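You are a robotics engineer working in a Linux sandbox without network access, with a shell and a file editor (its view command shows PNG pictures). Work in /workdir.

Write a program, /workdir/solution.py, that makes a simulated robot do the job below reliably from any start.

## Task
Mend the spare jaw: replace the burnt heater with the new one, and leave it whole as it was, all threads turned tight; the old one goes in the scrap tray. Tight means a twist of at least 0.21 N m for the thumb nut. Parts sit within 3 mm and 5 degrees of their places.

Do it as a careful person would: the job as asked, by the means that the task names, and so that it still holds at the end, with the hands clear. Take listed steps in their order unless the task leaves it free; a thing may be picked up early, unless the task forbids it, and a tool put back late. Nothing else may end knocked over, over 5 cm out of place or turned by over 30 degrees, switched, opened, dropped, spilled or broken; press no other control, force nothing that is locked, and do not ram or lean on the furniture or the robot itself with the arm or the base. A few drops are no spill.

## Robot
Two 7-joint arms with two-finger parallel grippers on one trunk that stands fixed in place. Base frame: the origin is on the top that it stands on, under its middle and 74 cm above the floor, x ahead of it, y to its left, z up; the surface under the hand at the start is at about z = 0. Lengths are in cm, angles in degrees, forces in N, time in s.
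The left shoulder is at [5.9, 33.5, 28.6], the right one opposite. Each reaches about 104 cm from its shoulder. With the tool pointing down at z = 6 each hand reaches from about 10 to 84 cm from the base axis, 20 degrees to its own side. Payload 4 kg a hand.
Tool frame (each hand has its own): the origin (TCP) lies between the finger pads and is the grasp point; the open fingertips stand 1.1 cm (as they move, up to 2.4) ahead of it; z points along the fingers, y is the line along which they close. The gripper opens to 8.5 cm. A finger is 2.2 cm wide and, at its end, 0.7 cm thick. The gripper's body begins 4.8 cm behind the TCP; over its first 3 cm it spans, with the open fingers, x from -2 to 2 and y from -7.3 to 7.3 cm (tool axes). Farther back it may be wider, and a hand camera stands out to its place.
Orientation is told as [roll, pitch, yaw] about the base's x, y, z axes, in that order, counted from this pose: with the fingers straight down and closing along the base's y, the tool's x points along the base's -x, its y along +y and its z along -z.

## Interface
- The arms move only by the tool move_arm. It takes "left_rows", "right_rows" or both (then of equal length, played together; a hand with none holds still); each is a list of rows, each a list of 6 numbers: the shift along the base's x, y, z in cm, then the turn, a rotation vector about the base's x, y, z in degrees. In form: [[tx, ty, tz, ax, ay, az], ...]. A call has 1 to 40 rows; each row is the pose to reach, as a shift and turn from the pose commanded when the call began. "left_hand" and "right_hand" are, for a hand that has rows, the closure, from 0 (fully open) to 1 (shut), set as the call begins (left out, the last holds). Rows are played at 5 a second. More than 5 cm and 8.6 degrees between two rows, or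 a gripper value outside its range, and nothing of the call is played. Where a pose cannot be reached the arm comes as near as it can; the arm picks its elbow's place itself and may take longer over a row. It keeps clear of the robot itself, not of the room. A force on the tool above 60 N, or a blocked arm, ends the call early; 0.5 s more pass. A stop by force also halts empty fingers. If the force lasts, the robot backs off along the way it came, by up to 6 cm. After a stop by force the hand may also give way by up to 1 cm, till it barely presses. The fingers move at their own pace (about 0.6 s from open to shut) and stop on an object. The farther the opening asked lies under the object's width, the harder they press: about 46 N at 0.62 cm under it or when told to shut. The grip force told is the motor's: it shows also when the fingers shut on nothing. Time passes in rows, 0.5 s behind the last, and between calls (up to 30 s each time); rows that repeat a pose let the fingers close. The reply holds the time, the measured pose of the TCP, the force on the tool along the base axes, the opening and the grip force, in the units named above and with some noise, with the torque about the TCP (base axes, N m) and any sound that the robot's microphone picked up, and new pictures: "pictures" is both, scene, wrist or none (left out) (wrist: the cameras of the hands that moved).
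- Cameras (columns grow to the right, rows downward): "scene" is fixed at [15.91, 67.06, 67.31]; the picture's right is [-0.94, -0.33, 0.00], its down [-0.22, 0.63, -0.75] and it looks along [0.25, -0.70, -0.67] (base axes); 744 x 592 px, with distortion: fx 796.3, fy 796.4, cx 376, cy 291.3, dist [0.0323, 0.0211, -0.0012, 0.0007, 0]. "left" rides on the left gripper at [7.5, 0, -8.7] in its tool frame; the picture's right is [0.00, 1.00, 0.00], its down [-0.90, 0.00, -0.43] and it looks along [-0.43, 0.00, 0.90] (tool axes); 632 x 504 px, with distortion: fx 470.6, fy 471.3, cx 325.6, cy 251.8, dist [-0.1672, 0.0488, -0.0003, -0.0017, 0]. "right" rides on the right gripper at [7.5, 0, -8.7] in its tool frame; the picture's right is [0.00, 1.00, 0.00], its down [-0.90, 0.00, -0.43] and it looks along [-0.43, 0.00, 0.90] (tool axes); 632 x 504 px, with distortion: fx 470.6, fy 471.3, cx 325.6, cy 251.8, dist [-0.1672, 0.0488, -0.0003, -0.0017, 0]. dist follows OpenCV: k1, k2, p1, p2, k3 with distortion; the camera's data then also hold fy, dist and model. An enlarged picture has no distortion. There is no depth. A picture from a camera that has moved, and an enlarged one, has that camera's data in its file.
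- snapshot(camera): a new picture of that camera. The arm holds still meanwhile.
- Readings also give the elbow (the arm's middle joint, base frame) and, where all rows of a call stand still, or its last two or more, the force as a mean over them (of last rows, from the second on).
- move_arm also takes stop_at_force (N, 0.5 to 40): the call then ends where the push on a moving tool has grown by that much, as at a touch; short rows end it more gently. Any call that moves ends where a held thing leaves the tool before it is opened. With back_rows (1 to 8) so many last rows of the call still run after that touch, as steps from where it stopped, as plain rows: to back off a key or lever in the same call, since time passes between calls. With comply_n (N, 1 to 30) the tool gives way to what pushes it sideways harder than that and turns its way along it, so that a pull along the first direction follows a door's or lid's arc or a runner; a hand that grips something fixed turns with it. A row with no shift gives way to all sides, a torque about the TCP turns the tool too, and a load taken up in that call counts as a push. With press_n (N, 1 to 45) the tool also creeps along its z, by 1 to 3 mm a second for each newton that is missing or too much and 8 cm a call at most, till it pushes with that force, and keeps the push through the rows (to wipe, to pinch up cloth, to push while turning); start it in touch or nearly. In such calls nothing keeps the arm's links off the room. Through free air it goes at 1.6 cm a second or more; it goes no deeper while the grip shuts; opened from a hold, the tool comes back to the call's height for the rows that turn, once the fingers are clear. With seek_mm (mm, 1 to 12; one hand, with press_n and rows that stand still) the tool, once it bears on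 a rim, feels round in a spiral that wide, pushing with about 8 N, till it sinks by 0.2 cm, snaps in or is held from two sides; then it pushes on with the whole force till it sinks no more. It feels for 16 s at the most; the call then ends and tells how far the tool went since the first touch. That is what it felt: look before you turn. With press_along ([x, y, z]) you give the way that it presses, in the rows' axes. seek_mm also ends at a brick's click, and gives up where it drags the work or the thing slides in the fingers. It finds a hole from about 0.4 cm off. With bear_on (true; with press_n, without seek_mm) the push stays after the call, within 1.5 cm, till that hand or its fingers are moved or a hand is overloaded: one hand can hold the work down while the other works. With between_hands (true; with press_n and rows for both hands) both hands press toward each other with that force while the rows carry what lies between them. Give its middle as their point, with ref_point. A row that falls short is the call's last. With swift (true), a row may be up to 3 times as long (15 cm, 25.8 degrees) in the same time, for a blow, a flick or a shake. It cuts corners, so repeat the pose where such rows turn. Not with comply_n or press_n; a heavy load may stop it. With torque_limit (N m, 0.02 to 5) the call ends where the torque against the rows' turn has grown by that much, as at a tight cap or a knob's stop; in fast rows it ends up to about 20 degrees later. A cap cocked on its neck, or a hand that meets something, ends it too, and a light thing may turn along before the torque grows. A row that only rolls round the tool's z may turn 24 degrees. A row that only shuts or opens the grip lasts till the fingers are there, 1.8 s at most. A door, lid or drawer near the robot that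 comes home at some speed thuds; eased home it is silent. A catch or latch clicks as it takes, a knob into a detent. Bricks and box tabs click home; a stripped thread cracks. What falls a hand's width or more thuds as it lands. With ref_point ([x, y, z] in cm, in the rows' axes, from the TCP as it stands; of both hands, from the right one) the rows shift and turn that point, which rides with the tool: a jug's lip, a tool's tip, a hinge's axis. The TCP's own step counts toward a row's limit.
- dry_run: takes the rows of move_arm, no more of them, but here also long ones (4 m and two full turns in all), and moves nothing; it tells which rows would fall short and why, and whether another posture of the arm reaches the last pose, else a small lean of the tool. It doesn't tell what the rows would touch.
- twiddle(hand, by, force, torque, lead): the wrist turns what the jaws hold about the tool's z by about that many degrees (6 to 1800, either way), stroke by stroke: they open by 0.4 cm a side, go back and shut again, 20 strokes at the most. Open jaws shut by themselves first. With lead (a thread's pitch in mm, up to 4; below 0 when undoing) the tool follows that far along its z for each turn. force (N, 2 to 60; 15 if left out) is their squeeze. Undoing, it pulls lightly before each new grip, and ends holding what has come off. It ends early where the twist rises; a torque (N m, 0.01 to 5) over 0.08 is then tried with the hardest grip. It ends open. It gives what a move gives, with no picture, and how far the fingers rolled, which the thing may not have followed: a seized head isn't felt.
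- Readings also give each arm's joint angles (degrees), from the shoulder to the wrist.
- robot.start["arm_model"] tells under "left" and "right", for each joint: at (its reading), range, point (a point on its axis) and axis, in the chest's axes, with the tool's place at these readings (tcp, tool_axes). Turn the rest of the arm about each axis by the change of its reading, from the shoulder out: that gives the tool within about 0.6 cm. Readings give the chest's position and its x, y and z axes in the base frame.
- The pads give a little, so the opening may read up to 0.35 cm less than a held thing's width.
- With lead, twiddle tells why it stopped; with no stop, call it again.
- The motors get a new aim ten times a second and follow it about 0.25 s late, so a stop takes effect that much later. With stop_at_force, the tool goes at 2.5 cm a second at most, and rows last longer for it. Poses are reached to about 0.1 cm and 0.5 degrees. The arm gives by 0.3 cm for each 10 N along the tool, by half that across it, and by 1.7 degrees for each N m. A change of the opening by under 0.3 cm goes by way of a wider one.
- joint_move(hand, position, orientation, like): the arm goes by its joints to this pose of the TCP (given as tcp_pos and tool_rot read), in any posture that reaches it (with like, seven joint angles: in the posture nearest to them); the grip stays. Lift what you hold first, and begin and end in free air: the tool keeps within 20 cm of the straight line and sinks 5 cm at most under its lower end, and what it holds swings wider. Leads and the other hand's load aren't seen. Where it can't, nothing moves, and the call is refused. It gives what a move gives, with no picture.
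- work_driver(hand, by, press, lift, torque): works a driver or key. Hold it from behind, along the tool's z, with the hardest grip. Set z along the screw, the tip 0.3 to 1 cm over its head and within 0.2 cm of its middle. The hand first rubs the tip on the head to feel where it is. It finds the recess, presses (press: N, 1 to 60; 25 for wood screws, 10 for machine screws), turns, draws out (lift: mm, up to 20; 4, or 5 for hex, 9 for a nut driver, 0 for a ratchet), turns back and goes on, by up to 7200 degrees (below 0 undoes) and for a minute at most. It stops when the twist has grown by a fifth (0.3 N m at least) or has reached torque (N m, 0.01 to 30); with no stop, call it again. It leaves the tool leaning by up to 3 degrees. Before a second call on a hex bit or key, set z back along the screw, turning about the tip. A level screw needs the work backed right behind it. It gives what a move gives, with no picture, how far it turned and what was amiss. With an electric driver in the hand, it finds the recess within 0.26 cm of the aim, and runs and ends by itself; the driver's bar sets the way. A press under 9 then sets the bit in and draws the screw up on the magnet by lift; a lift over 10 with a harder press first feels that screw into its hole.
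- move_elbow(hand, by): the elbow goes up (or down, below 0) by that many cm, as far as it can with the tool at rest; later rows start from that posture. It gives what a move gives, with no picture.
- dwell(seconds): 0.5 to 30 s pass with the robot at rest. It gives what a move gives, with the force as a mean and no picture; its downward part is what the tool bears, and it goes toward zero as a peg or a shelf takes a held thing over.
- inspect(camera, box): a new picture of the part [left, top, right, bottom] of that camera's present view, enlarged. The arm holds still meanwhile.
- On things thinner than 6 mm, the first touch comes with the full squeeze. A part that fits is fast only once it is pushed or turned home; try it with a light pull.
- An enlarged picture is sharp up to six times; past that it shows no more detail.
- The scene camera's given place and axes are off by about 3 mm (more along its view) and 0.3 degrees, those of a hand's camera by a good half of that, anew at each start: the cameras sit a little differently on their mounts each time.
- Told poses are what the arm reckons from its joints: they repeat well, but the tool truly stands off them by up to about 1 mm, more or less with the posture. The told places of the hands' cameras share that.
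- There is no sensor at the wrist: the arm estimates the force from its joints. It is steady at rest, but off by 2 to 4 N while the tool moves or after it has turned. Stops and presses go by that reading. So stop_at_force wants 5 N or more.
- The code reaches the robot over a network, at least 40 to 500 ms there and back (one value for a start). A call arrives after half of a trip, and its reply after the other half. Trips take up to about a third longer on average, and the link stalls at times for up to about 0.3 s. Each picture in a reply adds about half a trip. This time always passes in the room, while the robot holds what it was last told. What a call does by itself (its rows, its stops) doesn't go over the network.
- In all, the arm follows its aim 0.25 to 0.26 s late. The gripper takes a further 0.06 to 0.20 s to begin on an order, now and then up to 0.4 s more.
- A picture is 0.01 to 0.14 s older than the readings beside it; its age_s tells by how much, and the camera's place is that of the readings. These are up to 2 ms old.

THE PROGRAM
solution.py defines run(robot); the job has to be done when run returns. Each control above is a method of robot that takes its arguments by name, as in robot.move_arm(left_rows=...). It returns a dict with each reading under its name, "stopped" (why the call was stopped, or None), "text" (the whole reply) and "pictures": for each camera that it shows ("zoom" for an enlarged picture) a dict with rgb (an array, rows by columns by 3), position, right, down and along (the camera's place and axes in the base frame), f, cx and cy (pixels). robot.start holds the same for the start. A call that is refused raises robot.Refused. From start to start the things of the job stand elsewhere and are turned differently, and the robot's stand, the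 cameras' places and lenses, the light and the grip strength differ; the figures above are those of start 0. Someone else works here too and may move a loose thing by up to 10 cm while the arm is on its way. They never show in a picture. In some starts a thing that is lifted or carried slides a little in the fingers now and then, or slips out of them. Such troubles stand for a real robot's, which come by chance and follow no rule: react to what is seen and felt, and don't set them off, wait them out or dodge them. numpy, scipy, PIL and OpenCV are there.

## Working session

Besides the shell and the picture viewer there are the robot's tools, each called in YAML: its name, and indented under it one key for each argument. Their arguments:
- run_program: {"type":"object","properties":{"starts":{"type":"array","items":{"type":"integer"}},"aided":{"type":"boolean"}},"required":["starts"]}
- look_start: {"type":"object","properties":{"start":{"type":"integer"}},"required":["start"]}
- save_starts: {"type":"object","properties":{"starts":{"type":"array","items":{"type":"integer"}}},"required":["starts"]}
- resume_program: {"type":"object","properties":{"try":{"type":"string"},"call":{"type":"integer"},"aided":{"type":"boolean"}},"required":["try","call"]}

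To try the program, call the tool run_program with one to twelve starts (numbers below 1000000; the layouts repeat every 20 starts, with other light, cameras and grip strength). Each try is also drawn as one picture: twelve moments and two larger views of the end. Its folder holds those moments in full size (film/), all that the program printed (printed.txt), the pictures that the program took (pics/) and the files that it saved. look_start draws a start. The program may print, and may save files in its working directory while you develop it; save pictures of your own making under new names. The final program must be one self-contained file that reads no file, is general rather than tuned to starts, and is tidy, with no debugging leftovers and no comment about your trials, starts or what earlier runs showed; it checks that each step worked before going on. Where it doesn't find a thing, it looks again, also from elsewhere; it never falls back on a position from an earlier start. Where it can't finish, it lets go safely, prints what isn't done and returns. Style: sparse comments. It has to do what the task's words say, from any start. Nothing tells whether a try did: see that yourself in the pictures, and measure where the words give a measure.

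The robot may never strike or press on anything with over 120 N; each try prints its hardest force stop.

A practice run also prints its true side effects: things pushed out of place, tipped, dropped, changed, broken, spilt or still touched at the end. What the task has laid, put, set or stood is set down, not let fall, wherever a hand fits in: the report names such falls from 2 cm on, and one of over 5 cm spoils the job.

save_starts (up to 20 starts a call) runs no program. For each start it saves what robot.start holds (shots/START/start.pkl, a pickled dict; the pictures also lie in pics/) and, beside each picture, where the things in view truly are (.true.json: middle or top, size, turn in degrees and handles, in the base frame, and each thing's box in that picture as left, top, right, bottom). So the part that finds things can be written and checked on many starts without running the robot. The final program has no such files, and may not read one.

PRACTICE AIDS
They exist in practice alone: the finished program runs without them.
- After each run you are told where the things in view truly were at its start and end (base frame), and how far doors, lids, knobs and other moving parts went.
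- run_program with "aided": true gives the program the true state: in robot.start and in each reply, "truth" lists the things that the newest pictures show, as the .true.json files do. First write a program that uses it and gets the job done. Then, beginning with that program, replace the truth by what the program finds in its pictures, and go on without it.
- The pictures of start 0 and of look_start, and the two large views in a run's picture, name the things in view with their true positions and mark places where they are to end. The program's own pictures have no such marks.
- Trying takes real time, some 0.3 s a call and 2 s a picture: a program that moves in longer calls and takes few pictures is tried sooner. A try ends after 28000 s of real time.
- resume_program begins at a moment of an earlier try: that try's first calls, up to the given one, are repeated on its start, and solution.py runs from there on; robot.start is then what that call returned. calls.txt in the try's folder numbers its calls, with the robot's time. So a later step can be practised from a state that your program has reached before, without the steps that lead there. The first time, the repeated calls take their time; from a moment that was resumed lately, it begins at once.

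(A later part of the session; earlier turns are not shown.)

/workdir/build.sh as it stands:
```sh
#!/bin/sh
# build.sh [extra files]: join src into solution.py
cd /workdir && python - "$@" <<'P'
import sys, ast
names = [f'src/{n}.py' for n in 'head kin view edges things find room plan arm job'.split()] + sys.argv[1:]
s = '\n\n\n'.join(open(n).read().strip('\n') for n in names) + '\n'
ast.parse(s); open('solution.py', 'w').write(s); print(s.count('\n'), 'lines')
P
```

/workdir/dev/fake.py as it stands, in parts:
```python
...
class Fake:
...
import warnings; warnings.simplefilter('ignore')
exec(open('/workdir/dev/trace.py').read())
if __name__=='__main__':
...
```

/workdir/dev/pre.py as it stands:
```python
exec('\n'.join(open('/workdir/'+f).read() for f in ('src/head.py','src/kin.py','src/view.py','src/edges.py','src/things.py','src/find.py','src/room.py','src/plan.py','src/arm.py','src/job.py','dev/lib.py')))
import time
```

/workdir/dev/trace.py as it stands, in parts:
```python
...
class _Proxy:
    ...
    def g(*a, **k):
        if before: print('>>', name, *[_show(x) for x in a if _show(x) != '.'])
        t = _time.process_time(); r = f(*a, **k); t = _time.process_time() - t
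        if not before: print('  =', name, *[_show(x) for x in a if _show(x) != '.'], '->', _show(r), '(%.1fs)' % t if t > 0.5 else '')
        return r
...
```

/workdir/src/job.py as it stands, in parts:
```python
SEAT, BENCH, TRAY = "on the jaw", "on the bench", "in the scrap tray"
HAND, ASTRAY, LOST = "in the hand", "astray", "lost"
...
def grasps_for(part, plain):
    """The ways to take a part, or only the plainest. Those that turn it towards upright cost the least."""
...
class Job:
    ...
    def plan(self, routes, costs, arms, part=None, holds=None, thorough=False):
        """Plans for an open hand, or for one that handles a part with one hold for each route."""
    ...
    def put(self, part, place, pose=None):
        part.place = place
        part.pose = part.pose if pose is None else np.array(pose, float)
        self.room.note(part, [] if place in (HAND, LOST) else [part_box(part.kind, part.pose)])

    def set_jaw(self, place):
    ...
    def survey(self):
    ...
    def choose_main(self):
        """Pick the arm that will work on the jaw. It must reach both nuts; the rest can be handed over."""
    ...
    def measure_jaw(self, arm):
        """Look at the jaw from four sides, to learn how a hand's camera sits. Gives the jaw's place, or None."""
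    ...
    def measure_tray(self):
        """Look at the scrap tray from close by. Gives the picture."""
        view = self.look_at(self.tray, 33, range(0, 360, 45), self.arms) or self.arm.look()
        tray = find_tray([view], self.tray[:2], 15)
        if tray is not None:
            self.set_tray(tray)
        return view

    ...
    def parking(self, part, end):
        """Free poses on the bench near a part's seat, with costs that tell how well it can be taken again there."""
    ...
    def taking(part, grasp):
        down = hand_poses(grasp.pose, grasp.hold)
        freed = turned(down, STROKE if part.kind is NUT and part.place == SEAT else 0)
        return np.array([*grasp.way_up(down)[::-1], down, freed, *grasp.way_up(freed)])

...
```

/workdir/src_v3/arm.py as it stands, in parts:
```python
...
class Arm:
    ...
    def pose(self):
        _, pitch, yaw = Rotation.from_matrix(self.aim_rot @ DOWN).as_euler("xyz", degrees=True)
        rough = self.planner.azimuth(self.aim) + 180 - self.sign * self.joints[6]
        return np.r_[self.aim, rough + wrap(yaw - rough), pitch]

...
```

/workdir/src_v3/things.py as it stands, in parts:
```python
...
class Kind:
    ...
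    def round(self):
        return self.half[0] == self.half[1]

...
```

```bash
cd /workdir && ./build.sh; for d in runs/027_*; do echo "== $d"; grep -nE '^RESULT' $d/log.txt | sed -E 's/RESULT //; s/on the |in the scrap //; s/thumb |spacer |crimp //' | tr '\n' ';'; echo; grep -E '^(thumb|spacer|crimp|new h|burnt)' $d/log.txt | grep -v INJECTED | sort | uniq -c; done
```

```text
1710 lines
== runs/027_start714
148:ok nut bench 152 True;302:ok nut bench 260 True;385:ok sleeve bench 95 True;586:ok sleeve bench 243 True;750:ok bar bench 222 True;816:ok burnt heater tray 92 True;943:ok new heater jaw 137 True;1065:ok bar jaw 151 True;1186:ok sleeve jaw 106 True;1310:ok sleeve jaw 102 True;1443:ok nut jaw 155 True;
== runs/027_start721
191:ok nut bench 209 True;304:ok nut bench 213 True;333:ok sleeve bench 30 False;391:ok sleeve bench 50 True;679:FAILED bar bench the crimp bar could not be put on the bench;821:ok burnt heater tray 201 True;
      2 burnt heater: no way to take it was found
      2 crimp bar: it is nowhere to be seen
== runs/027_start722
136:ok nut bench 155 False;243:ok nut bench 218 True;332:ok sleeve bench 101 True;458:ok sleeve bench 137 True;623:ok bar bench 258 True;689:ok burnt heater tray 105 True;813:ok new heater jaw 129 True;967:ok bar jaw 184 True;1202:ok sleeve jaw 284 True;1327:ok sleeve jaw 121 True;1426:ok nut jaw 80 True;
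      1 crimp bar: it is no longer in the fingers
      1 spacer sleeve: it left the fingers
== runs/027_start725
189:ok nut bench 194 True;304:ok nut bench 213 True;711:FAILED sleeve bench the spacer sleeve could not be put on the bench;838:ok sleeve bench 148 True;1017:ok bar bench 291 True;1080:ok burnt heater tray 102 True;1223:ok new heater jaw 170 True;
== runs/027_start727
233:ok nut bench 311 True;292:ok nut bench 171 False;351:ok sleeve bench 63 True;549:ok sleeve bench 269 True;612:ok bar bench 95 True;682:ok burnt heater tray 99 True;812:ok new heater jaw 149 True;982:ok bar jaw 233 True;1132:ok sleeve jaw 166 True;1258:ok sleeve jaw 126 True;1340:ok nut jaw 86 True;
== runs/027_start730
243:ok nut bench 340 True;353:ok nut bench 236 True;439:ok sleeve bench 101 True;524:ok sleeve bench 99 True;605:ok bar bench 121 True;667:ok burnt heater tray 120 True;867:ok new heater jaw 245 True;992:ok bar jaw 180 True;1118:ok sleeve jaw 133 True;1284:ok sleeve jaw 197 True;
== runs/027_start732
184:ok nut bench 209 True;341:ok nut bench 322 True;420:ok sleeve bench 91 True;510:ok sleeve bench 99 True;782:FAILED bar bench the crimp bar could not be put on the bench;850:ok burnt heater tray 98 True;975:ok new heater jaw 146 True;1100:ok sleeve jaw 120 True;
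      4 crimp bar: no way to take it was found
== runs/027_start737
231:ok nut bench 260 True;287:ok nut bench 152 False;372:ok sleeve bench 71 True;449:ok sleeve bench 72 True;528:ok bar bench 86 True;594:ok burnt heater tray 106 True;740:ok new heater jaw 190 True;918:ok bar jaw 236 True;1066:ok sleeve jaw 131 True;1106:ok sleeve jaw 25 False;1298:ok nut jaw 192 True;
== runs/027_start738
142:ok nut bench 167 False;200:ok nut bench 164 False;282:ok sleeve bench 92 True;344:ok sleeve bench 77 True;742:FAILED bar bench the crimp bar could not be put on the bench;810:ok burnt heater tray 119 True;957:ok new heater jaw 220 True;
      1 crimp bar: it is nowhere to be seen
      1 crimp bar: no way to take it was found
```

```bash
cd /workdir && f() { sed -n "$2,$3p" runs/027_start$1/log.txt | grep -nE '^(DROP|RESULT|thumb|spacer|crimp|new h|burnt)|>> (find|pick|close_on|set_down)|= (examine|settle|approach [0-9]+ [0-9]|locate)|TRUTH' | grep -v "approach .* 8.60" | sed -E 's/crimp bar|spacer sleeve//g' | cut -c1-${4:-200}; }; echo 721; f 721 392 679; echo; echo 732; f 732 511 782
```

```text
721
2:>> pick <on the jaw [26.5, 4.98, 4.9, 269.93, 0.0]> on the bench
7:  = approach 21 4.40 -> Plan(right 23.4 None [26.5, 5.0, 11.0, 269.9, 0.0]) 
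8:>> close_on <on the jaw [26.5, 4.98, 4.9, 269.93, 0.0]> [26.5, 4.98, 6.6, 269.93, 0.0]
18:DROP  from [26.02, 6.88, 12.4, 262.28, 0.0]
21:: INJECTED
23:>> pick <lost [25.13, 10.78, 0.9, 247.5, 0.0]> on the bench
24:>> find <lost [25.13, 10.78, 0.9, 247.5, 0.0]>
28:#253 snap right TRUTH ('new he', [17.1, 20.5, 0.8], 69.0, 0) ('crimp ', [19.0, 16.1, 1.3], -137.0, 165) ('spacer', [7.0, 19.6, 0.8], -21.0, 0) ('burnt ', [26.5, 5.0, 4.3], -90.0, 0)
38:  = locate 3  [25.13, 10.78] 14.00 ([26.5, 4.98, 4.9, 269.93, 0.0]) -> (([18.93, 16.16, 1.28, 42.55, 179.83, 14.12] 0.88) ([36.44, 4.61, 1.86, 75.92, -0.19, 84.33] 0.59) ([36.62, 4.45, 1.51, 76.09,
39:  = examine <lost [25.13, 10.78, 0.9, 247.5, 0.0]> [25.13, 10.78] 14.00 -> (0.59 [36.44, 4.61, 1.86, 75.92, -0.19, 84.33]) (45.6s)
55:  = locate 3  [36.44, 4.61] 4.00 () -> (([36.75, 4.79, 0.97, 75.97, 179.95, -93.76] 0.64) ([36.69, 4.86, 1.29, 75.95, 0.05, 90.52] 0.60) ([36.48, 4.51, 1.75, 75.97, -1.88, 86.06] 0.57) ([36.63, 5.0
56:  = examine <lost [25.13, 10.78, 0.9, 247.5, 0.0]> [36.44, 4.61] 4.00 -> (0.64 [36.75, 4.79, 0.97, 75.97, 179.95, -93.76]) (21.2s)
91:  = locate 3  [26.4, -20.2] 9.00 () -> (([33.59, -18.38, 5.99, 108.25, 235.33, 55.88] 0.35) ([33.8, -20.93, 6.57, 84.85, -38.31, 103.6] 0.33) ([33.65, -18.61, 6.22, 110.93, 237.58, 67.67] 0.32) ([3
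92:  = examine <lost [25.13, 10.78, 0.9, 247.5, 0.0]> [26.4, -20.2] 9.00 -> (0.35 [33.59, -18.38, 5.99, 108.25, 235.33, 55.88]) (9.8s)
162:: it is nowhere to be seen
163:>> pick <lost [25.13, 10.78, 0.9, 247.5, 0.0]> on the bench
164:>> find <lost [25.13, 10.78, 0.9, 247.5, 0.0]>
180:  = locate 3  [25.13, 10.78] 14.00 ([26.5, 4.98, 4.9, 269.93, 0.0]) -> (([19.12, 16.03, 1.19, 42.55, 179.67, -95.54] 0.62) ([18.83, 16.32, 1.63, 42.54, 177.42, 1.97] 0.53) ([18.84, 16.3, 1.64, 42.
181:  = examine <lost [25.13, 10.78, 0.9, 247.5, 0.0]> [25.13, 10.78] 14.00 -> (0.48 [18.94, 16.23, 1.91, 42.43, 173.59, 8.99]) (53.8s)
216:  = locate 3  [26.4, -20.2] 9.00 () -> (([33.61, -18.36, 6.02, 107.99, 235.2, 56.44] 0.34) ([34.03, -20.92, 7.89, 73.08, -56.01, -47.32] 0.33) ([33.65, -18.59, 6.23, 111.12, 238.05, 67.89] 0.32) (
217:  = examine <lost [25.13, 10.78, 0.9, 247.5, 0.0]> [26.4, -20.2] 9.00 -> (0.34 [33.61, -18.36, 6.02, 107.99, 235.2, 56.44]) (15.6s)
287:: it is nowhere to be seen
288:RESULT FAILED  on the bench the  could not be put on the bench

732
2:>> pick <on the jaw [26.54, 4.99, 4.9, 269.96, 0.0]> on the bench
7:  = approach 32 4.40 -> Plan(right 11.8 None [26.5, 5.0, 11.0, 270.0, 0.0]) 
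8:>> close_on <on the jaw [26.54, 4.99, 4.9, 269.96, 0.0]> [26.54, 4.99, 6.6, 269.96, 0.0]
18:DROP  from [30.04, 5.98, 12.39, 269.95, 0.06]
21:: INJECTED
23:>> pick <lost [37.01, 7.94, 0.9, 269.8, 0.0]> on the bench
24:>> find <lost [37.01, 7.94, 0.9, 269.8, 0.0]>
38:  = locate 3  [37.01, 7.94] 14.00 ([26.54, 4.99, 4.9, 269.96, 0.0]) -> (([46.6, 6.98, 1.21, 96.9, 180.07, 3.46] 0.83) ([46.6, 6.98, 1.21, 96.88, 180.08, 3.35] 0.82) ([46.59, 6.98, 1.2, 96.87, 180.0
39:  = examine <lost [37.01, 7.94, 0.9, 269.8, 0.0]> [37.01, 7.94] 14.00 -> (0.83 [46.6, 6.98, 1.21, 96.9, 180.07, 3.46]) (48.1s)
40:  = settle  [46.6, 6.98, 1.21, 96.9, 180.07, 3.46] -> ( [46.6, 6.98, 1.21, 96.9, -180.0]) 
43:: no way to take it was found
44:>> pick <lost [46.6, 6.98, 1.21, 276.9, 180.0]> on the bench
45:>> find <lost [46.6, 6.98, 1.21, 276.9, 180.0]>
61:  = locate 3  [46.6, 6.98] 14.00 () -> (([46.52, 6.94, 1.14, 96.9, 179.95, -2.13] 0.82) ([46.52, 6.94, 1.14, 96.9, 179.91, -2.1] 0.81) ([46.45, 6.94, 1.22, 96.88, 180.03, -6.29] 0.72) ([47.1, 7.02,
62:  = examine <lost [46.6, 6.98, 1.21, 276.9, 180.0]> [46.6, 6.98] 14.00 -> (0.82 [46.52, 6.94, 1.14, 96.9, 179.95, -2.13]) (30.1s)
63:  = settle  [46.52, 6.94, 1.14, 96.9, 179.95, -2.13] -> ( [46.52, 6.94, 1.14, 96.9, -180.0]) 
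66:: no way to take it was found
67:>> pick <lost [46.52, 6.94, 1.14, 276.9, 180.0]> on the bench
68:>> find <lost [46.52, 6.94, 1.14, 276.9, 180.0]>
84:  = locate 3  [46.52, 6.94] 14.00 () -> (([46.59, 6.95, 1.14, 96.89, 180.05, 2.26] 0.84) ([46.58, 6.95, 1.14, 96.9, 180.06, 2.19] 0.84) ([46.58, 6.95, 1.14, 96.89, 180.06, 2.17] 0.84) ([46.58, 6.95
85:  = examine <lost [46.52, 6.94, 1.14, 276.9, 180.0]> [46.52, 6.94] 14.00 -> (0.78 [46.59, 6.95, 1.14, 96.89, 180.05, 2.26]) (28.7s)
86:  = settle  [46.59, 6.95, 1.14, 96.89, 180.05, 2.26] -> ( [46.59, 6.95, 1.14, 96.89, -180.0]) 
89:: no way to take it was found
90:>> pick <lost [46.59, 6.95, 1.14, 276.89, 180.0]> on the bench
91:>> find <lost [46.59, 6.95, 1.14, 276.89, 180.0]>
110:  = locate 3  [46.59, 6.95] 14.00 () -> (([46.55, 6.99, 1.21, 96.93, 180.06, 0.19] 0.87) ([46.55, 6.99, 1.21, 96.92, 180.09, 0.17] 0.87) ([46.55, 6.99, 1.22, 96.94, 180.05, 0.14] 0.87) ([47.05, 7.
111:  = examine <lost [46.59, 6.95, 1.14, 276.89, 180.0]> [46.59, 6.95] 14.00 -> (0.75 [46.55, 6.99, 1.21, 96.93, 180.06, 0.19]) (25.3s)
127:  = locate 3  [46.55, 6.99] 4.00 () -> (([46.58, 6.96, 1.22, 96.93, 180.01, 1.75] 0.88) ([46.58, 6.96, 1.22, 96.93, 180.01, 1.74] 0.87) ([46.58, 6.96, 1.22, 96.92, 180.04, 1.77] 0.87) ([46.58, 6.9
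128:  = examine <lost [46.59, 6.95, 1.14, 276.89, 180.0]> [46.55, 6.99] 4.00 -> (0.76 [46.58, 6.96, 1.22, 96.93, 180.01, 1.75]) (17.0s)
163:  = locate 3  [26.54, 4.99] 14.00 ([26.54, 4.99, 4.9, 269.96, 0.0]) -> (([28.37, 4.28, 5.03, 91.18, 184.11, -106.67] 0.53) ([24.65, 5.39, 4.43, 101.8, 203.02, 61.53] 0.49) ([24.48, 5.32, 4.1, 101.
164:  = examine <lost [46.59, 6.95, 1.14, 276.89, 180.0]> [26.54, 4.99] 14.00 -> (0.53 [28.37, 4.28, 5.03, 91.18, 184.11, -106.67]) (29.9s)
178:  = locate 3  [26.6, -20.0] 9.00 () -> (([32.91, -20.29, 1.55, 93.88, -7.12, 100.98] 0.39) ([32.91, -20.2, 1.53, 93.84, 172.69, -100.03] 0.34) ([32.94, -19.95, 2.1, 92.93, -14.19, 101.31] 0.32) ([
179:  = examine <lost [46.59, 6.95, 1.14, 276.89, 180.0]> [26.6, -20.0] 9.00 -> (0.39 [32.91, -20.29, 1.55, 93.88, -7.12, 100.98]) (10.3s)
257:  = locate 2  [48.4, 22.2] 6.00 () -> (([47.42, 21.47, 1.47, 97.0, -0.39, 84.5] 0.52) ([47.4, 21.1, 2.13, 96.98, 0.09, 84.55] 0.50) ([46.82, 22.22, 2.51, 78.27, 195.79, -38.82] 0.45) ([47.6, 21.19
258:  = examine <lost [46.59, 6.95, 1.14, 276.89, 180.0]> [48.4, 22.2] 6.00 -> (0.52 [47.42, 21.47, 1.47, 97.0, -0.39, 84.5]) (15.9s)
268:  = settle  [46.58, 6.96, 1.22, 96.93, 180.01, 1.75] -> ( [46.58, 6.96, 1.22, 96.93, -180.0]) 
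271:: no way to take it was found
272:RESULT FAILED  on the bench the  could not be put on the bench
```

```bash
cd /workdir && f() { sed -n "$2,$3p" runs/027_start$1/log.txt | grep -nE '^(DROP|RESULT|thumb|spacer|crimp|new h|burnt)|>> (find|pick|close_on|set_down)|= (examine|settle|approach [0-9]+ [0-9])|TRUTH' | grep -v "approach .* 8.60" | sed -E 's/crimp bar|spacer sleeve//g' | cut -c1-${4:-170}; }; echo 738; f 738 345 742; echo; echo 725; f 725 305 711
```

```text
738
2:>> pick <on the jaw [26.45, -5.05, 4.9, 269.85, 0.0]> on the bench
7:  = approach 29 4.40 -> Plan(left 27.4 None [26.4, -5.0, 11.0, 89.9, 0.0]) 
8:>> close_on <on the jaw [26.45, -5.05, 4.9, 89.85, 0.0]> [26.45, -5.05, 6.6, 89.85, 0.0]
17:DROP  from [26.45, -5.04, 12.39, 90.03, -0.08]
20:: INJECTED
22:>> pick <lost [27.29, 1.97, 0.9, 74.8, 0.0]> on the bench
23:>> find <lost [27.29, 1.97, 0.9, 74.8, 0.0]>
27:#224 snap left TRUTH ('crimp ', [27.8, 8.6, 3.8], -79.0, 93) ('burnt ', [26.5, -5.0, 4.3], -90.0, 0)
38:  = examine <lost [27.29, 1.97, 0.9, 74.8, 0.0]> [27.29, 1.97] 14.00 -> (0.79 [27.74, 8.53, 3.74, 101.2, 18.1, 92.72]) (30.4s)
39:  = settle  [27.74, 8.53, 3.74, 101.2, 18.1, 92.72] -> ( [27.74, 8.53, 3.76, 101.2, 18.1]) 
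45:  = approach 50 3.40 -> Plan(left 114.7 None [27.8, 8.1, 9.7, 101.2, -24.0]) 
46:>> close_on <astray [27.74, 8.53, 3.76, 101.2, -161.9]> [27.83, 8.06, 5.35, 101.2, -24.0]
57:>> set_down <in the hand [27.74, 8.53, 3.76, 101.2, -161.9]> on the bench [15.0, -20.63, 8.44, 89.85, 47.9]
63:>> find <on the bench [15.0, -22.0, 7.5, 89.85, -90.0]>
67:#249 snap left TRUTH ('crimp ', [14.9, -22.1, 7.5], 0.0, 90)
78:  = examine <lost [15.0, -22.0, 7.5, 89.85, -90.0]> [15.0, -22.0] 14.00 -> (0.58 [3.31, -29.92, 7.55, 158.8, 270.08, -53.45]) (25.7s)
113:  = examine <lost [15.0, -22.0, 7.5, 89.85, -90.0]> [26.45, -5.05] 14.00 -> (0.69 [40.34, -13.75, 0.81, 90.04, 185.08, -76.35]) (25.0s)
130:  = examine <lost [15.0, -22.0, 7.5, 89.85, -90.0]> [40.34, -13.75] 4.00 -> (0.66 [39.88, -12.62, 1.61, 91.18, 0.19, 84.98]) (15.3s)
144:  = examine <lost [15.0, -22.0, 7.5, 89.85, -90.0]> [26.4, -30.2] 9.00 -> (0.48 [33.09, -30.75, 0.93, 89.79, 1.42, 84.09]) (20.8s)
215:  = settle  [39.88, -12.62, 1.61, 91.18, 0.19, 84.98] -> ( [39.88, -12.62, 1.61, 91.18, 0.0]) 
216:>> pick <astray [39.88, -12.62, 1.61, 91.18, 0.0]> on the bench
219:: no way to take it was found
220:>> pick <lost [39.88, -12.62, 1.61, 91.18, 0.0]> on the bench
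221:>> find <lost [39.88, -12.62, 1.61, 91.18, 0.0]>
240:  = examine <lost [39.88, -12.62, 1.61, 91.18, 0.0]> [39.88, -12.62] 14.00 -> (0.63 [39.92, -12.74, 1.33, 91.15, -0.04, 90.82]) (39.0s)
257:  = examine <lost [39.88, -12.62, 1.61, 91.18, 0.0]> [39.92, -12.74] 4.00 -> (0.54 [40.03, -12.55, 0.94, 91.32, 180.74, -94.73]) (26.4s)
292:  = examine <lost [39.88, -12.62, 1.61, 91.18, 0.0]> [26.45, -5.05] 14.00 -> (0.71 [40.39, -13.7, 0.7, 91.37, 179.26, -76.64]) (21.4s)
312:  = examine <lost [39.88, -12.62, 1.61, 91.18, 0.0]> [40.39, -13.7] 4.00 -> (0.63 [39.95, -12.63, 1.11, 91.1, -0.1, 92.16]) (28.1s)
326:  = examine <lost [39.88, -12.62, 1.61, 91.18, 0.0]> [26.4, -30.2] 9.00 -> (0.47 [33.09, -28.46, 1.02, 89.95, 0.26, 84.03]) (15.9s)
397:: it is nowhere to be seen
398:RESULT FAILED  on the bench the  could not be put on the bench

725
2:>> pick <on the jaw [21.44, 6.18, 6.6, 270.02, 0.0]> on the bench
7:  = approach 21 3.60 -> Plan(left 16.4 None [21.4, 6.2, 12.4, 30.0, 0.0]) 
8:>> close_on <on the jaw [21.44, 6.18, 6.6, 30.02, 0.0]> [21.44, 6.18, 8.6, 30.02, 0.0]
18:DROP  from [23.34, 3.35, 12.39, 29.97, -0.04]
21:: INJECTED
23:>> pick <lost [27.2, -2.34, 0.8, 30.0, 0.0]> on the bench
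24:>> find <lost [27.2, -2.34, 0.8, 30.0, 0.0]>
28:#203 snap left TRUTH ('spacer', [29.4, 5.9, 1.1], 53.0, 90) ('thumb ', [31.1, 4.0, 0.8], 55.0, 0)
38:  = examine <lost [27.2, -2.34, 0.8, 30.0, 0.0]> [27.2, -2.34] 14.00 -> (0.79 [29.33, 6.04, 1.01, 143.24, 85.94, -0.0]) (9.6s)
39:  = settle  [29.33, 6.04, 1.01, 143.24, 85.94, -0.0] -> ( [29.33, 6.04, 1.05, 143.24, -90.0]) 
45:  = approach 68 3.60 -> Plan(left 100.6 None [29.3, 6.0, 7.2, 143.2, 0.0]) 
46:>> close_on <astray [29.33, 6.04, 1.05, 143.24, -90.0]> [29.33, 6.04, 2.8, 143.24, 0.0]
57:>> set_down <in the hand [29.33, 6.04, 1.05, 143.24, -90.0]> on the bench [11.0, -12.0, 2.8, 135.02, 0.0]
63:>> find <on the bench [11.0, -12.0, 1.05, 135.02, -90.0]>
67:#227 snap left TRUTH ('spacer', [11.0, -12.4, 1.1], 45.0, 90)
78:  = examine <lost [11.0, -12.0, 1.05, 135.02, -90.0]> [11.0, -12.0] 14.00 -> (1.01 [10.9, -12.42, 1.16, 135.77, 89.42, 0.0]) (7.1s)
79:  = settle  [10.9, -12.42, 1.16, 135.77, 89.42, 0.0] -> ( [10.9, -12.42, 1.16, 135.77, -90.0]) 
80:>> pick <astray [10.9, -12.42, 1.16, 135.77, -90.0]> on the bench
86:  = approach 26 3.60 -> Plan(left 96.3 None [10.9, -12.4, 7.3, 135.8, 0.0]) 
87:>> close_on <astray [10.9, -12.42, 1.16, 135.77, 90.0]> [10.9, -12.42, 2.91, 135.77, 0.0]
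97:>> set_down <in the hand [10.9, -12.42, 1.16, 135.77, 90.0]> on the bench [11.0, -14.0, 2.8, 135.02, 0.0]
103:>> find <on the bench [11.0, -14.0, 1.05, 135.02, 90.0]>
107:#251 snap left TRUTH ('spacer', [10.9, -14.2, 1.1], 44.0, 90)
118:  = examine <lost [11.0, -14.0, 1.05, 135.02, 90.0]> [11.0, -14.0] 14.00 -> (0.93 [10.84, -14.21, 1.18, 133.93, 89.56, -0.0]) (7.4s)
119:  = settle  [10.84, -14.21, 1.18, 133.93, 89.56, -0.0] -> ( [10.84, -14.21, 1.18, 133.93, -90.0]) 
120:>> pick <astray [10.84, -14.21, 1.18, 133.93, -90.0]> on the bench
126:  = approach 74 3.60 -> Plan(left 96.7 None [10.8, -14.2, 7.3, 133.9, 0.0]) 
127:>> close_on <astray [10.84, -14.21, 1.18, 133.93, -90.0]> [10.84, -14.21, 2.93, 133.93, 0.0]
138:>> set_down <in the hand [10.84, -14.21, 1.18, 133.93, -90.0]> on the bench [11.0, -14.0, 2.8, 135.02, 0.0]
144:>> find <on the bench [11.0, -14.0, 1.05, 135.02, -90.0]>
148:#276 snap left TRUTH ('spacer', [11.0, -14.1, 1.1], -141.0, 90)
159:  = examine <lost [11.0, -14.0, 1.05, 135.02, -90.0]> [11.0, -14.0] 14.00 -> (0.95 [10.93, -14.05, 1.1, 315.36, 91.06, -0.0]) (6.2s)
160:  = settle  [10.93, -14.05, 1.1, 315.36, 91.06, -0.0] -> ( [10.93, -14.05, 1.1, 315.36, -90.0]) 
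161:>> pick <astray [10.93, -14.05, 1.1, 495.36, 90.0]> on the bench
167:  = approach 32 3.60 -> Plan(left 98.6 None [10.9, -14.0, 7.3, 135.4, 0.0]) 
168:>> close_on <astray [10.93, -14.05, 1.1, 135.36, -90.0]> [10.93, -14.05, 2.85, 135.36, 0.0]
179:>> set_down <in the hand [10.93, -14.05, 1.1, 135.36, -90.0]> on the bench [11.0, -14.0, 2.8, 135.02, 0.0]
185:>> find <on the bench [11.0, -14.0, 1.05, 135.02, -90.0]>
189:#301 snap left TRUTH ('spacer', [11.1, -14.0, 1.1], -13.0, 90)
200:  = examine <lost [11.0, -14.0, 1.05, 135.02, -90.0]> [11.0, -14.0] 14.00 -> (0.96 [11.04, -13.99, 1.06, 314.91, 91.08, -0.0]) (7.1s)
201:  = settle  [11.04, -13.99, 1.06, 314.91, 91.08, -0.0] -> ( [11.04, -13.99, 1.06, 314.91, -90.0]) 
202:>> pick <astray [11.04, -13.99, 1.06, 494.91, 90.0]> on the bench
208:  = approach 32 3.60 -> Plan(left 98.8 None [11.0, -14.0, 7.2, 134.9, 0.0]) 
209:>> close_on <astray [11.04, -13.99, 1.06, 134.91, -90.0]> [11.04, -13.99, 2.81, 134.91, 0.0]
220:>> set_down <in the hand [11.04, -13.99, 1.06, 134.91, -90.0]> on the bench [11.0, -14.0, 2.8, 135.02, 0.0]
226:>> find <on the bench [11.0, -14.0, 1.05, 135.02, -90.0]>
230:#326 snap left TRUTH ('spacer', [11.1, -14.1, 1.1], 18.0, 90)
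241:  = examine <lost [11.0, -14.0, 1.05, 135.02, -90.0]> [11.0, -14.0] 14.00 -> (0.92 [11.02, -14.09, 1.09, 313.94, 90.38, -0.0]) (6.9s)
242:  = settle  [11.02, -14.09, 1.09, 313.94, 90.38, -0.0] -> ( [11.02, -14.09, 1.09, 313.94, -90.0]) 
243:>> pick <astray [11.02, -14.09, 1.09, 493.94, 90.0]> on the bench
249:  = approach 30 3.60 -> Plan(left 98.8 None [11.0, -14.1, 7.2, 133.9, 0.0]) 
250:>> close_on <astray [11.02, -14.09, 1.09, 133.94, -90.0]> [11.02, -14.09, 2.84, 133.94, 0.0]
261:>> set_down <in the hand [11.02, -14.09, 1.09, 133.94, -90.0]> on the bench [11.0, -14.0, 2.8, 135.02, 0.0]
267:>> find <on the bench [11.0, -14.0, 1.05, 135.02, -90.0]>
271:#351 snap left TRUTH ('spacer', [11.0, -14.0, 1.1], 119.0, 90)
282:  = examine <lost [11.0, -14.0, 1.05, 135.02, -90.0]> [11.0, -14.0] 14.00 -> (0.94 [10.93, -14.01, 1.07, 134.83, 89.74, -0.0]) (6.7s)
283:  = settle  [10.93, -14.01, 1.07, 134.83, 89.74, -0.0] -> ( [10.93, -14.01, 1.07, 134.83, -90.0]) 
284:>> pick <astray [10.93, -14.01, 1.07, 134.83, -90.0]> on the bench
290:  = approach 30 3.60 -> Plan(left 98.9 None [10.9, -14.0, 7.2, 134.8, 0.0]) 
291:>> close_on <astray [10.93, -14.01, 1.07, 134.83, -90.0]> [10.93, -14.01, 2.82, 134.83, 0.0]
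302:>> set_down <in the hand [10.93, -14.01, 1.07, 134.83, -90.0]> on the bench [11.0, -14.0, 2.8, 135.02, 0.0]
308:>> find <on the bench [11.0, -14.0, 1.05, 135.02, -90.0]>
312:#376 snap left TRUTH ('spacer', [11.0, -14.1, 1.1], -134.0, 90)
323:  = examine <lost [11.0, -14.0, 1.05, 135.02, -90.0]> [11.0, -14.0] 14.00 -> (0.93 [10.96, -14.05, 1.07, 134.31, 89.15, -0.0]) (10.5s)
324:  = settle  [10.96, -14.05, 1.07, 134.31, 89.15, -0.0] -> ( [10.96, -14.05, 1.07, 134.31, -90.0]) 
325:>> pick <astray [10.96, -14.05, 1.07, 134.31, -90.0]> on the bench
331:  = approach 30 3.60 -> Plan(left 99.1 None [11.0, -14.1, 7.2, 134.3, 0.0]) 
332:>> close_on <astray [10.96, -14.05, 1.07, 134.31, 90.0]> [10.96, -14.05, 2.82, 134.31, 0.0]
343:>> set_down <in the hand [10.96, -14.05, 1.07, 134.31, 90.0]> on the bench [11.0, -14.0, 2.8, 135.02, 0.0]
349:>> find <on the bench [11.0, -14.0, 1.05, 135.02, 90.0]>
353:#401 snap left TRUTH ('spacer', [11.0, -14.0, 1.1], 20.0, 90)
364:  = examine <lost [11.0, -14.0, 1.05, 135.02, 90.0]> [11.0, -14.0] 14.00 -> (0.94 [10.97, -14.03, 1.07, 134.56, 90.58, 0.0]) (10.9s)
365:  = settle  [10.97, -14.03, 1.07, 134.56, 90.58, 0.0] -> ( [10.97, -14.03, 1.07, 134.56, -90.0]) 
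366:>> pick <astray [10.97, -14.03, 1.07, 134.56, -90.0]> on the bench
372:  = approach 70 3.60 -> Plan(left 96.6 None [11.0, -14.0, 7.2, 134.6, 0.0]) 
373:>> close_on <astray [10.97, -14.03, 1.07, 134.56, -90.0]> [10.97, -14.03, 2.82, 134.56, 0.0]
384:>> set_down <in the hand [10.97, -14.03, 1.07, 134.56, -90.0]> on the bench [11.0, -14.0, 2.8, 135.02, 0.0]
390:>> find <on the bench [11.0, -14.0, 1.05, 135.02, -90.0]>
394:#426 snap left TRUTH ('spacer', [11.0, -14.1, 1.1], 45.0, 90)
405:  = examine <lost [11.0, -14.0, 1.05, 135.02, -90.0]> [11.0, -14.0] 14.00 -> (0.92 [10.95, -14.05, 1.06, 314.56, 90.68, -0.0]) (10.5s)
406:  = settle  [10.95, -14.05, 1.06, 314.56, 90.68, -0.0] -> ( [10.95, -14.05, 1.06, 314.56, -90.0]) 
407:RESULT FAILED  on the bench the  could not be put on the bench
```

```bash
cd /workdir && cat dev/pic.py; python dev/pic.py 027_start721 253 256 259; python dev/pic.py 027_start738 249 252 255;  sed -n '534,549p' runs/027_start732/log.txt | grep snap | cut -c1-60; sed -n '407,424p' runs/027_start738/log.txt | grep snap | cut -c1-60; sed -n '415,430p' runs/027_start721/log.txt | grep snap | cut -c1-60; sed -n '384,392p' runs/027_start725/log.txt | cut -c1-200
```

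```text
"""pic.py run callno... -> prints picture files of those snapshot calls"""
import sys,glob,re
d='/workdir/runs/'+sys.argv[1]; L=[int(re.match(r'#(\d+)',l)[1]) for l in open(d+'/log.txt') if re.match(r'#\d+ snap',l)]
files=sorted((f for f in glob.glob(d+'/pics/*.png') if '/000_' not in f),key=lambda f:int(f.split('/')[-1].split('_')[0]))
print(' '.join(files[L.index(int(a))] for a in sys.argv[2:]))
#330 snap right 
#333 snap right 
#337 snap right 
#249 snap left TRUTH ('crimp ', [14.9, -22.1, 7.5], 0.0, 90)
#252 snap left 
#256 snap left 
#253 snap right TRUTH ('new he', [17.1, 20.5, 0.8], 69.0, 0)
#256 snap right 
#260 snap right 
>> pick spacer sleeve<astray [10.9, -12.42, 1.16, 135.77, -90.0]> on the bench
  = plan (. .) spacer sleeve<astray [10.9, -12.42, 1.16, 135.77, -90.0]> True -> 304 (0.5s)
  = plan (. .) spacer sleeve<astray [10.9, -12.42, 1.16, 135.77, -90.0]> True -> 483 (1.2s)
  = plan (. .) spacer sleeve<astray [10.9, -12.42, 1.16, 135.77, -90.0]> True -> 483 (1.4s)
  = plan (. .) spacer sleeve<astray [10.9, -12.42, 1.16, 135.77, -90.0]> -> 26 (0.9s)
#236 t576 mo l 12 {'t_hand': 0.58} [10.96, -12.46, 13.42] [0.4, 0.0, 135.9] F [-0.1, -0.1, -0.8] Mz -0.06 w 3.6 j [76, 32, -11, 99, 7, 50, -46] 
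  = approach 26 3.60 -> Plan(left 96.3 None [10.9, -12.4, 7.3, 135.8, 0.0]) 
>> close_on spacer sleeve<astray [10.9, -12.42, 1.16, 135.77, 90.0]> [10.9, -12.42, 2.91, 135.77, 0.0]
#237 t577 mo l 2  [10.86, -12.41, 7.26] [0.3, -0.1, 135.8] F [1.0, 0.5, 0.8] Mz 0.02 w 3.6 j [77, 38, -10, 102, 9, 40, -47] Traceback (most recent call last):
  File "/workdir/dev/pic.py", line 5, in <module>
    print(' '.join(files[L.index(int(a))] for a in sys.argv[2:]))
          ~~~~~~~~^^^^^^^^^^^^^^^^^^^^^^^^^^^^^^^^^^^^^^^^^^^^^^
  File "/workdir/dev/pic.py", line 5, in <genexpr>
    print(' '.join(files[L.index(int(a))] for a in sys.argv[2:]))
                         ~~~~~~~^^^^^^^^
ValueError: 259 is not in list
Traceback (most recent call last):
  File "/workdir/dev/pic.py", line 5, in <module>
    print(' '.join(files[L.index(int(a))] for a in sys.argv[2:]))
          ~~~~~~~~^^^^^^^^^^^^^^^^^^^^^^^^^^^^^^^^^^^^^^^^^^^^^^
  File "/workdir/dev/pic.py", line 5, in <genexpr>
    print(' '.join(files[L.index(int(a))] for a in sys.argv[2:]))
                         ~~~~~~~^^^^^^^^
ValueError: 255 is not in list
```

```bash
cd /workdir && cat dev/mont.py; python dev/mont.py /tmp/m1.png 3 0.8 $(python dev/pic.py 027_start721 253 256 260) $(python dev/pic.py 027_start738 249 252 256) $(python dev/pic.py 027_start732 330 333 337); python dev/pic.py 027_start738 249 252 256
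```

```text
import sys
from PIL import Image
out, cols, scale = sys.argv[1], int(sys.argv[2]), float(sys.argv[3])
ims = [Image.open(f).convert('RGB') for f in sys.argv[4:]]
w = int(max(i.width for i in ims)*scale); h = int(max(i.height for i in ims)*scale)
m = Image.new('RGB', (w*cols, h*((len(ims)+cols-1)//cols)))
for k, i in enumerate(ims): m.paste(i.resize((int(i.width*scale), int(i.height*scale)), Image.LANCZOS), ((k%cols)*w, (k//cols)*h))
m.save(out)
/workdir/runs/027_start738/pics/292_left.png /workdir/runs/027_start738/pics/296_left.png /workdir/runs/027_start738/pics/300_left.png
```

View /tmp/m1.png

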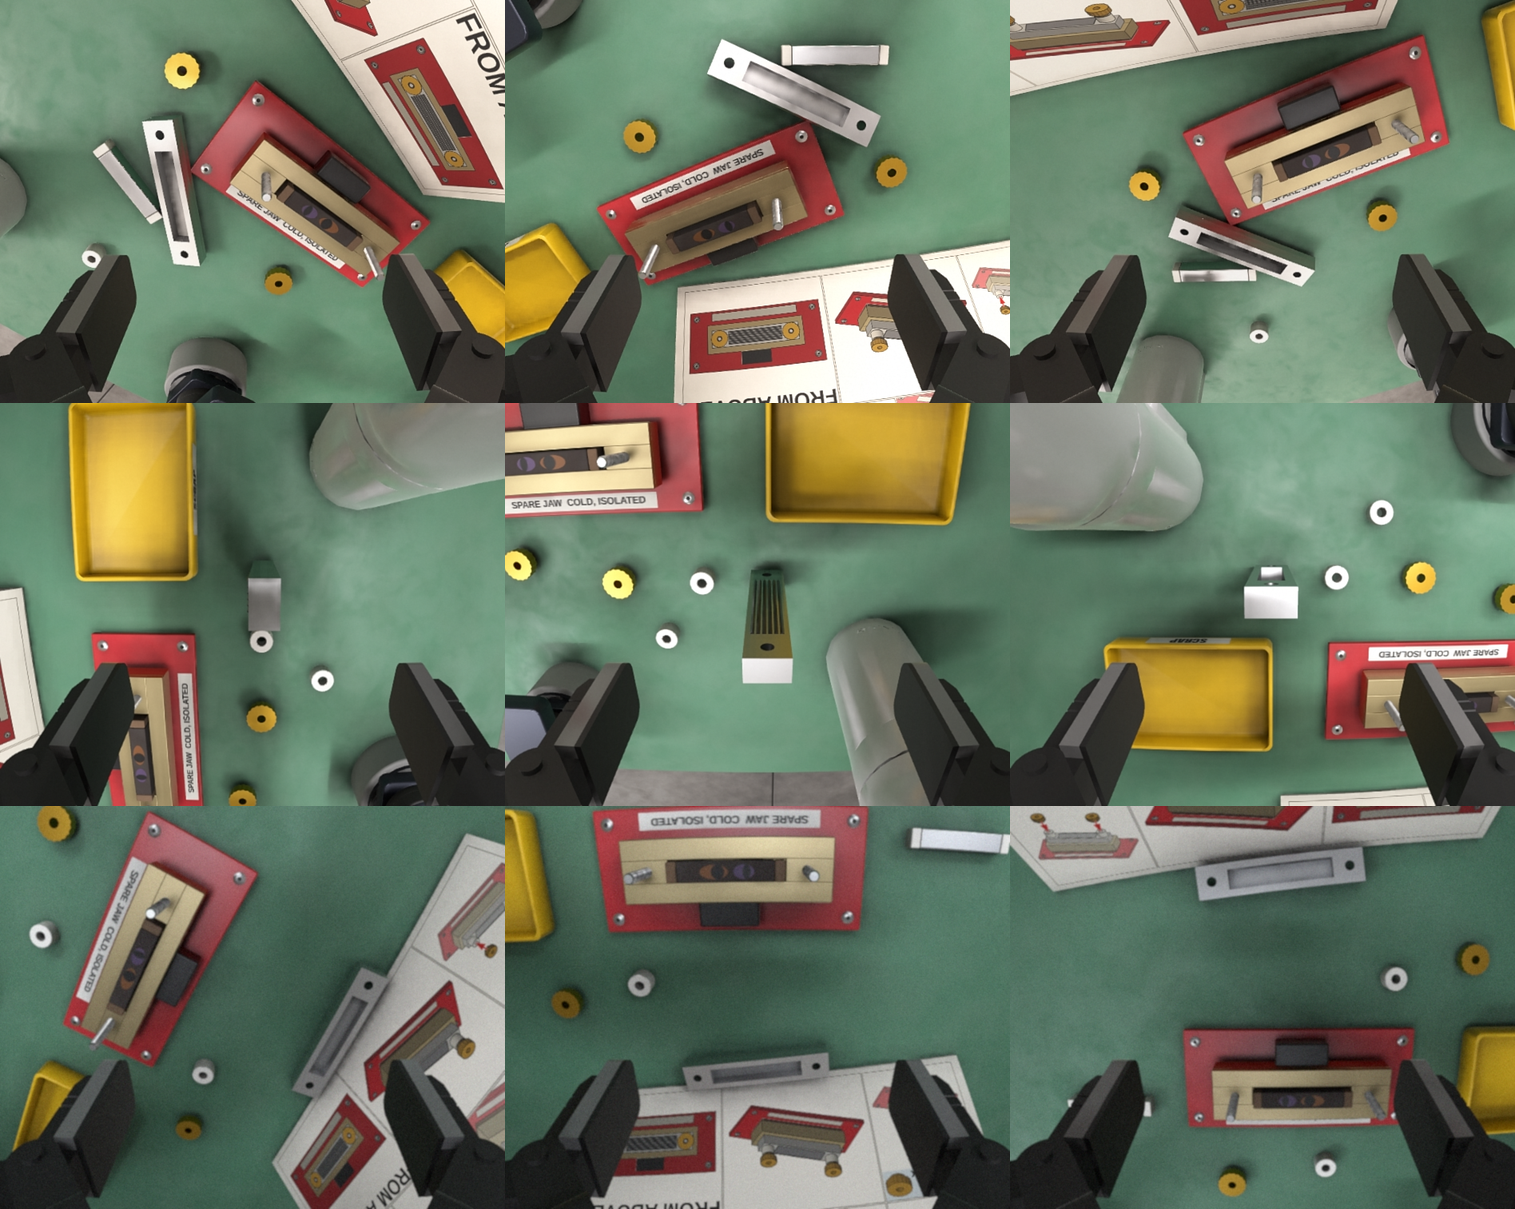

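```bash
cd /workdir && export OMP_NUM_THREADS=1; cat > /tmp/t1.py <<'P'
import sys; sys.argv=['x']
src=open('/workdir/dev/fake.py').read().split("exec(open('/workdir/dev/trace.py')")[0]; exec(src)
F=Fake(5); j=Job(F); j.survey(); j.choose_main(); j.set_jaw(j.measure_jaw(j.main)); j.measure_tray()
for p,xy in zip(j.nuts,((31.1,4),(33,-20))): j.put(p,BENCH,[*xy,.8,0,0])
s=j.sleeves[0]; j.put(s,ASTRAY,[10.93,-14.05,1.1,135.36,-90])
print(j.main.side)
G=grasps_for(s,False); T=np.array([j.taking(s,g) for g in G]); H=np.array([g.hold for g in G]); C=np.array([g.cost for g in G])
pl=j.plan(T,C,j.arms,s,H,True)
seen=set()
for p in pl:
    if (p.index,p.arm.side) in seen: continue
    seen.add((p.index,p.arm.side)); g=G[p.index]; print(p.arm.side,round(p.cost),g.end,g.pose.round(1),g.hold.round(1),p.route[2].round(1))
    if len(seen)>24: break
print([ (g.end,g.pose[3:].round(),g.hold[3], g.cost) for g in G if g.end==0])
print(j.parking(s,0)[0][:10].round(1))
P
python /tmp/t1.py; sed -n '305,345p' runs/027_start725/log.txt | grep -E "plan|approach" | cut -c1-200 | tail -8; sed -n '345,368p' runs/027_start725/log.txt | grep -E "plan|approach" | cut -c1-200
```

```text
left
left 75 -90 [ 10.9 -14.    1.1 135.4 -90. ] [ 0.   0.   1.8 90. ] [ 10.9 -14.    2.8 135.4   0. ]
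left 75 90 [ 10.9 -14.    1.1 135.4  90. ] [  0.    0.    1.8 -90. ] [ 10.9 -14.    2.8 135.4   0. ]
left 79 -90 [ 10.9 -14.    1.1 135.4 -90. ] [ 0.1  0.   1.7 78. ] [ 11.1 -14.2   2.8 135.4 -12. ]
left 79 90 [ 10.9 -14.    1.1 135.4  90. ] [   0.1    0.     1.7 -102. ] [ 11.1 -14.2   2.8 135.4 -12. ]
left 79 90 [ 10.9 -14.    1.1 135.4  90. ] [ -0.    0.    2.2 -90. ] [ 10.9 -14.    3.4 135.4   0. ]
left 79 -90 [ 10.9 -14.    1.1 135.4 -90. ] [ 0.   0.   2.2 90. ] [ 10.9 -14.    3.4 135.4   0. ]
left 79 90 [ 10.9 -14.    1.1 135.4  90. ] [  0.    0.    1.4 -90. ] [ 10.9 -14.    2.5 135.4   0. ]
left 79 -90 [ 10.9 -14.    1.1 135.4 -90. ] [-0.   0.   1.4 90. ] [ 10.9 -14.    2.5 135.4   0. ]
left 80 90 [ 10.9 -14.    1.1 135.4  90. ] [ -0.1   0.    1.7 -78. ] [ 10.8 -13.9   2.8 135.4  12. ]
left 80 -90 [ 10.9 -14.    1.1 135.4 -90. ] [ -0.1   0.    1.7 102. ] [ 10.8 -13.9   2.8 135.4  12. ]
left 80 90 [ 10.9 -14.    1.1 135.4  90. ] [  0.    0.    2.2 -90. ] [ 10.9 -14.    3.4 135.4   0. ]
left 80 -90 [ 10.9 -14.    1.1 135.4 -90. ] [ 0.   0.   2.2 90. ] [ 10.9 -14.    3.4 135.4   0. ]
left 83 90 [ 10.9 -14.    1.1 135.4  90. ] [   0.3    0.     1.8 -114. ] [ 11.3 -14.4   2.8 135.4 -24. ]
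left 83 -90 [ 10.9 -14.    1.1 135.4 -90. ] [ 0.3  0.   1.8 66. ] [ 11.3 -14.4   2.8 135.4 -24. ]
left 83 -90 [ 10.9 -14.    1.1 135.4 -90. ] [ 0.2  0.   2.2 78. ] [ 11.1 -14.2   3.3 135.4 -12. ]
left 83 90 [ 10.9 -14.    1.1 135.4  90. ] [   0.2    0.     2.2 -102. ] [ 11.1 -14.2   3.3 135.4 -12. ]
left 83 -90 [ 10.9 -14.    1.1 135.4 -90. ] [ 0.1  0.   1.6 78. ] [ 11.1 -14.2   2.7 135.4 -12. ]
left 83 90 [ 10.9 -14.    1.1 135.4  90. ] [   0.1    0.     1.6 -102. ] [ 11.1 -14.2   2.7 135.4 -12. ]
left 84 90 [ 10.9 -14.    1.1 135.4  90. ] [   0.3    0.     2.4 -102. ] [ 11.1 -14.2   3.5 135.4 -12. ]
left 84 -90 [ 10.9 -14.    1.1 135.4 -90. ] [ 0.3  0.   2.4 78. ] [ 11.1 -14.2   3.5 135.4 -12. ]
left 84 -90 [ 10.9 -14.    1.1 135.4 -90. ] [ -0.2   0.    2.2 102. ] [ 10.8 -13.9   3.3 135.4  12. ]
left 84 90 [ 10.9 -14.    1.1 135.4  90. ] [ -0.2   0.    2.2 -78. ] [ 10.8 -13.9   3.3 135.4  12. ]
left 84 -90 [ 10.9 -14.    1.1 135.4 -90. ] [ -0.1   0.    1.6 102. ] [ 10.8 -13.9   2.7 135.4  12. ]
left 84 90 [ 10.9 -14.    1.1 135.4  90. ] [ -0.1   0.    1.6 -78. ] [ 10.8 -13.9   2.7 135.4  12. ]
left 84 -90 [ 10.9 -14.    1.1 135.4 -90. ] [ 0.   0.   2.8 90. ] [ 10.9 -14.    3.8 135.4   0. ]
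[(0, array([135., -90.]), np.float64(48.0), np.float64(15.0)), (0, array([315., -90.]), np.float64(48.0), np.float64(15.0)), (0, array([135.,  90.]), np.float64(-42.0), np.float64(15.0)), (0, array([315.,  90.]), np.float64(-42.0), np.float64(15.0)), (0, array([135., -90.]), np.float64(48.0), np.float64(20.0)), (0, array([315., -90.]), np.float64(48.0), np.float64(20.0)), (0, array([135.,  90.]), np.float64(-42.0), np.float64(20.0)), (0, array([315.,  90.]), np.float64(-42.0), np.float64(20.0)), (0, array([135., -90.]), np.float64(48.0), np.float64(19.0)), (0, array([315., -90.]), np.float64(48.0), np.float64(19.0)), (0, array([135.,  90.]), np.float64(-42.0), np.float64(19.0)), (0, array([315.,  90.]), np.float64(-42.0), np.float64(19.0)), (0, array([135., -90.]), np.float64(48.0), np.float64(24.0)), (0, array([315., -90.]), np.float64(48.0), np.float64(24.0)), (0, array([135.,  90.]), np.float64(-42.0), np.float64(24.0)), (0, array([315.,  90.]), np.float64(-42.0), np.float64(24.0)), (0, array([135., -90.]), np.float64(48.0), np.float64(19.0)), (0, array([315., -90.]), np.float64(48.0), np.float64(19.0)), (0, array([135.,  90.]), np.float64(-42.0), np.float64(19.0)), (0, array([315.,  90.]), np.float64(-42.0), np.float64(19.0)), (0, array([135., -90.]), np.float64(48.0), np.float64(24.0)), (0, array([315., -90.]), np.float64(48.0), np.float64(24.0)), (0, array([135.,  90.]), np.float64(-42.0), np.float64(24.0)), (0, array([315.,  90.]), np.float64(-42.0), np.float64(24.0))]
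[[ 31.   10.    0.8 -90.    0. ]
 [ 31.   12.    0.8 -90.    0. ]
 [ 31.   -4.    0.8 -90.    0. ]
 [ 31.   14.    0.8 -90.    0. ]
 [ 31.  -14.    0.8 -90.    0. ]
 [ 31.   16.    0.8 -90.    0. ]
 [ 29.   16.    0.8 -90.    0. ]
 [ 31.   18.    0.8 -90.    0. ]
 [ 33.  -14.    0.8 -90.    0. ]
 [ 33.   12.    0.8 -90.    0. ]]
  = plan (.) -> 29 
  = approach 29 8.60 -> Plan(left 2.8 None [25.5, -5.2, 19.1, 60.0, 0.0]) 
  = plan (.) -> 19 
  = approach 19 8.60 -> Plan(left 1.8 None [28.9, -5.2, 19.1, 120.0, 0.0]) 
  = plan (.) -> 21 
  = approach 21 8.60 -> Plan(left 7.5 None [26.3, -3.9, 19.4, 240.0, 15.0]) 
  = plan (. .) spacer sleeve<astray [29.33, 6.04, 1.05, 323.24, 90.0]> True -> 380 (0.6s)
  = plan (. .) spacer sleeve<astray [29.33, 6.04, 1.05, 323.24, 90.0]> True -> 484 (2.1s)
  = plan (. .) spacer sleeve<astray [29.33, 6.04, 1.05, 323.24, 90.0]> True -> 484 (2.1s)
  = plan (. .) spacer sleeve<astray [29.33, 6.04, 1.05, 323.24, 90.0]> True -> 484 (1.9s)
  = plan (. .) spacer sleeve<astray [29.33, 6.04, 1.05, 323.24, 90.0]> -> 68 (0.6s)
  = approach 68 3.60 -> Plan(left 100.6 None [29.3, 6.0, 7.2, 143.2, 0.0]) 
  = plan (. .) spacer sleeve<in the hand [29.33, 6.04, 1.05, 143.24, -90.0]> True -> 488 (1.2s)
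  = plan (.) spacer sleeve<in the hand [29.33, 6.04, 1.05, 143.24, -90.0]> -> 5 
  = approach 5 -> Plan(left 14.9 None [11.0, -12.0, 2.8, 135.0, 0.0]) 
  = plan (.) -> 28 
```

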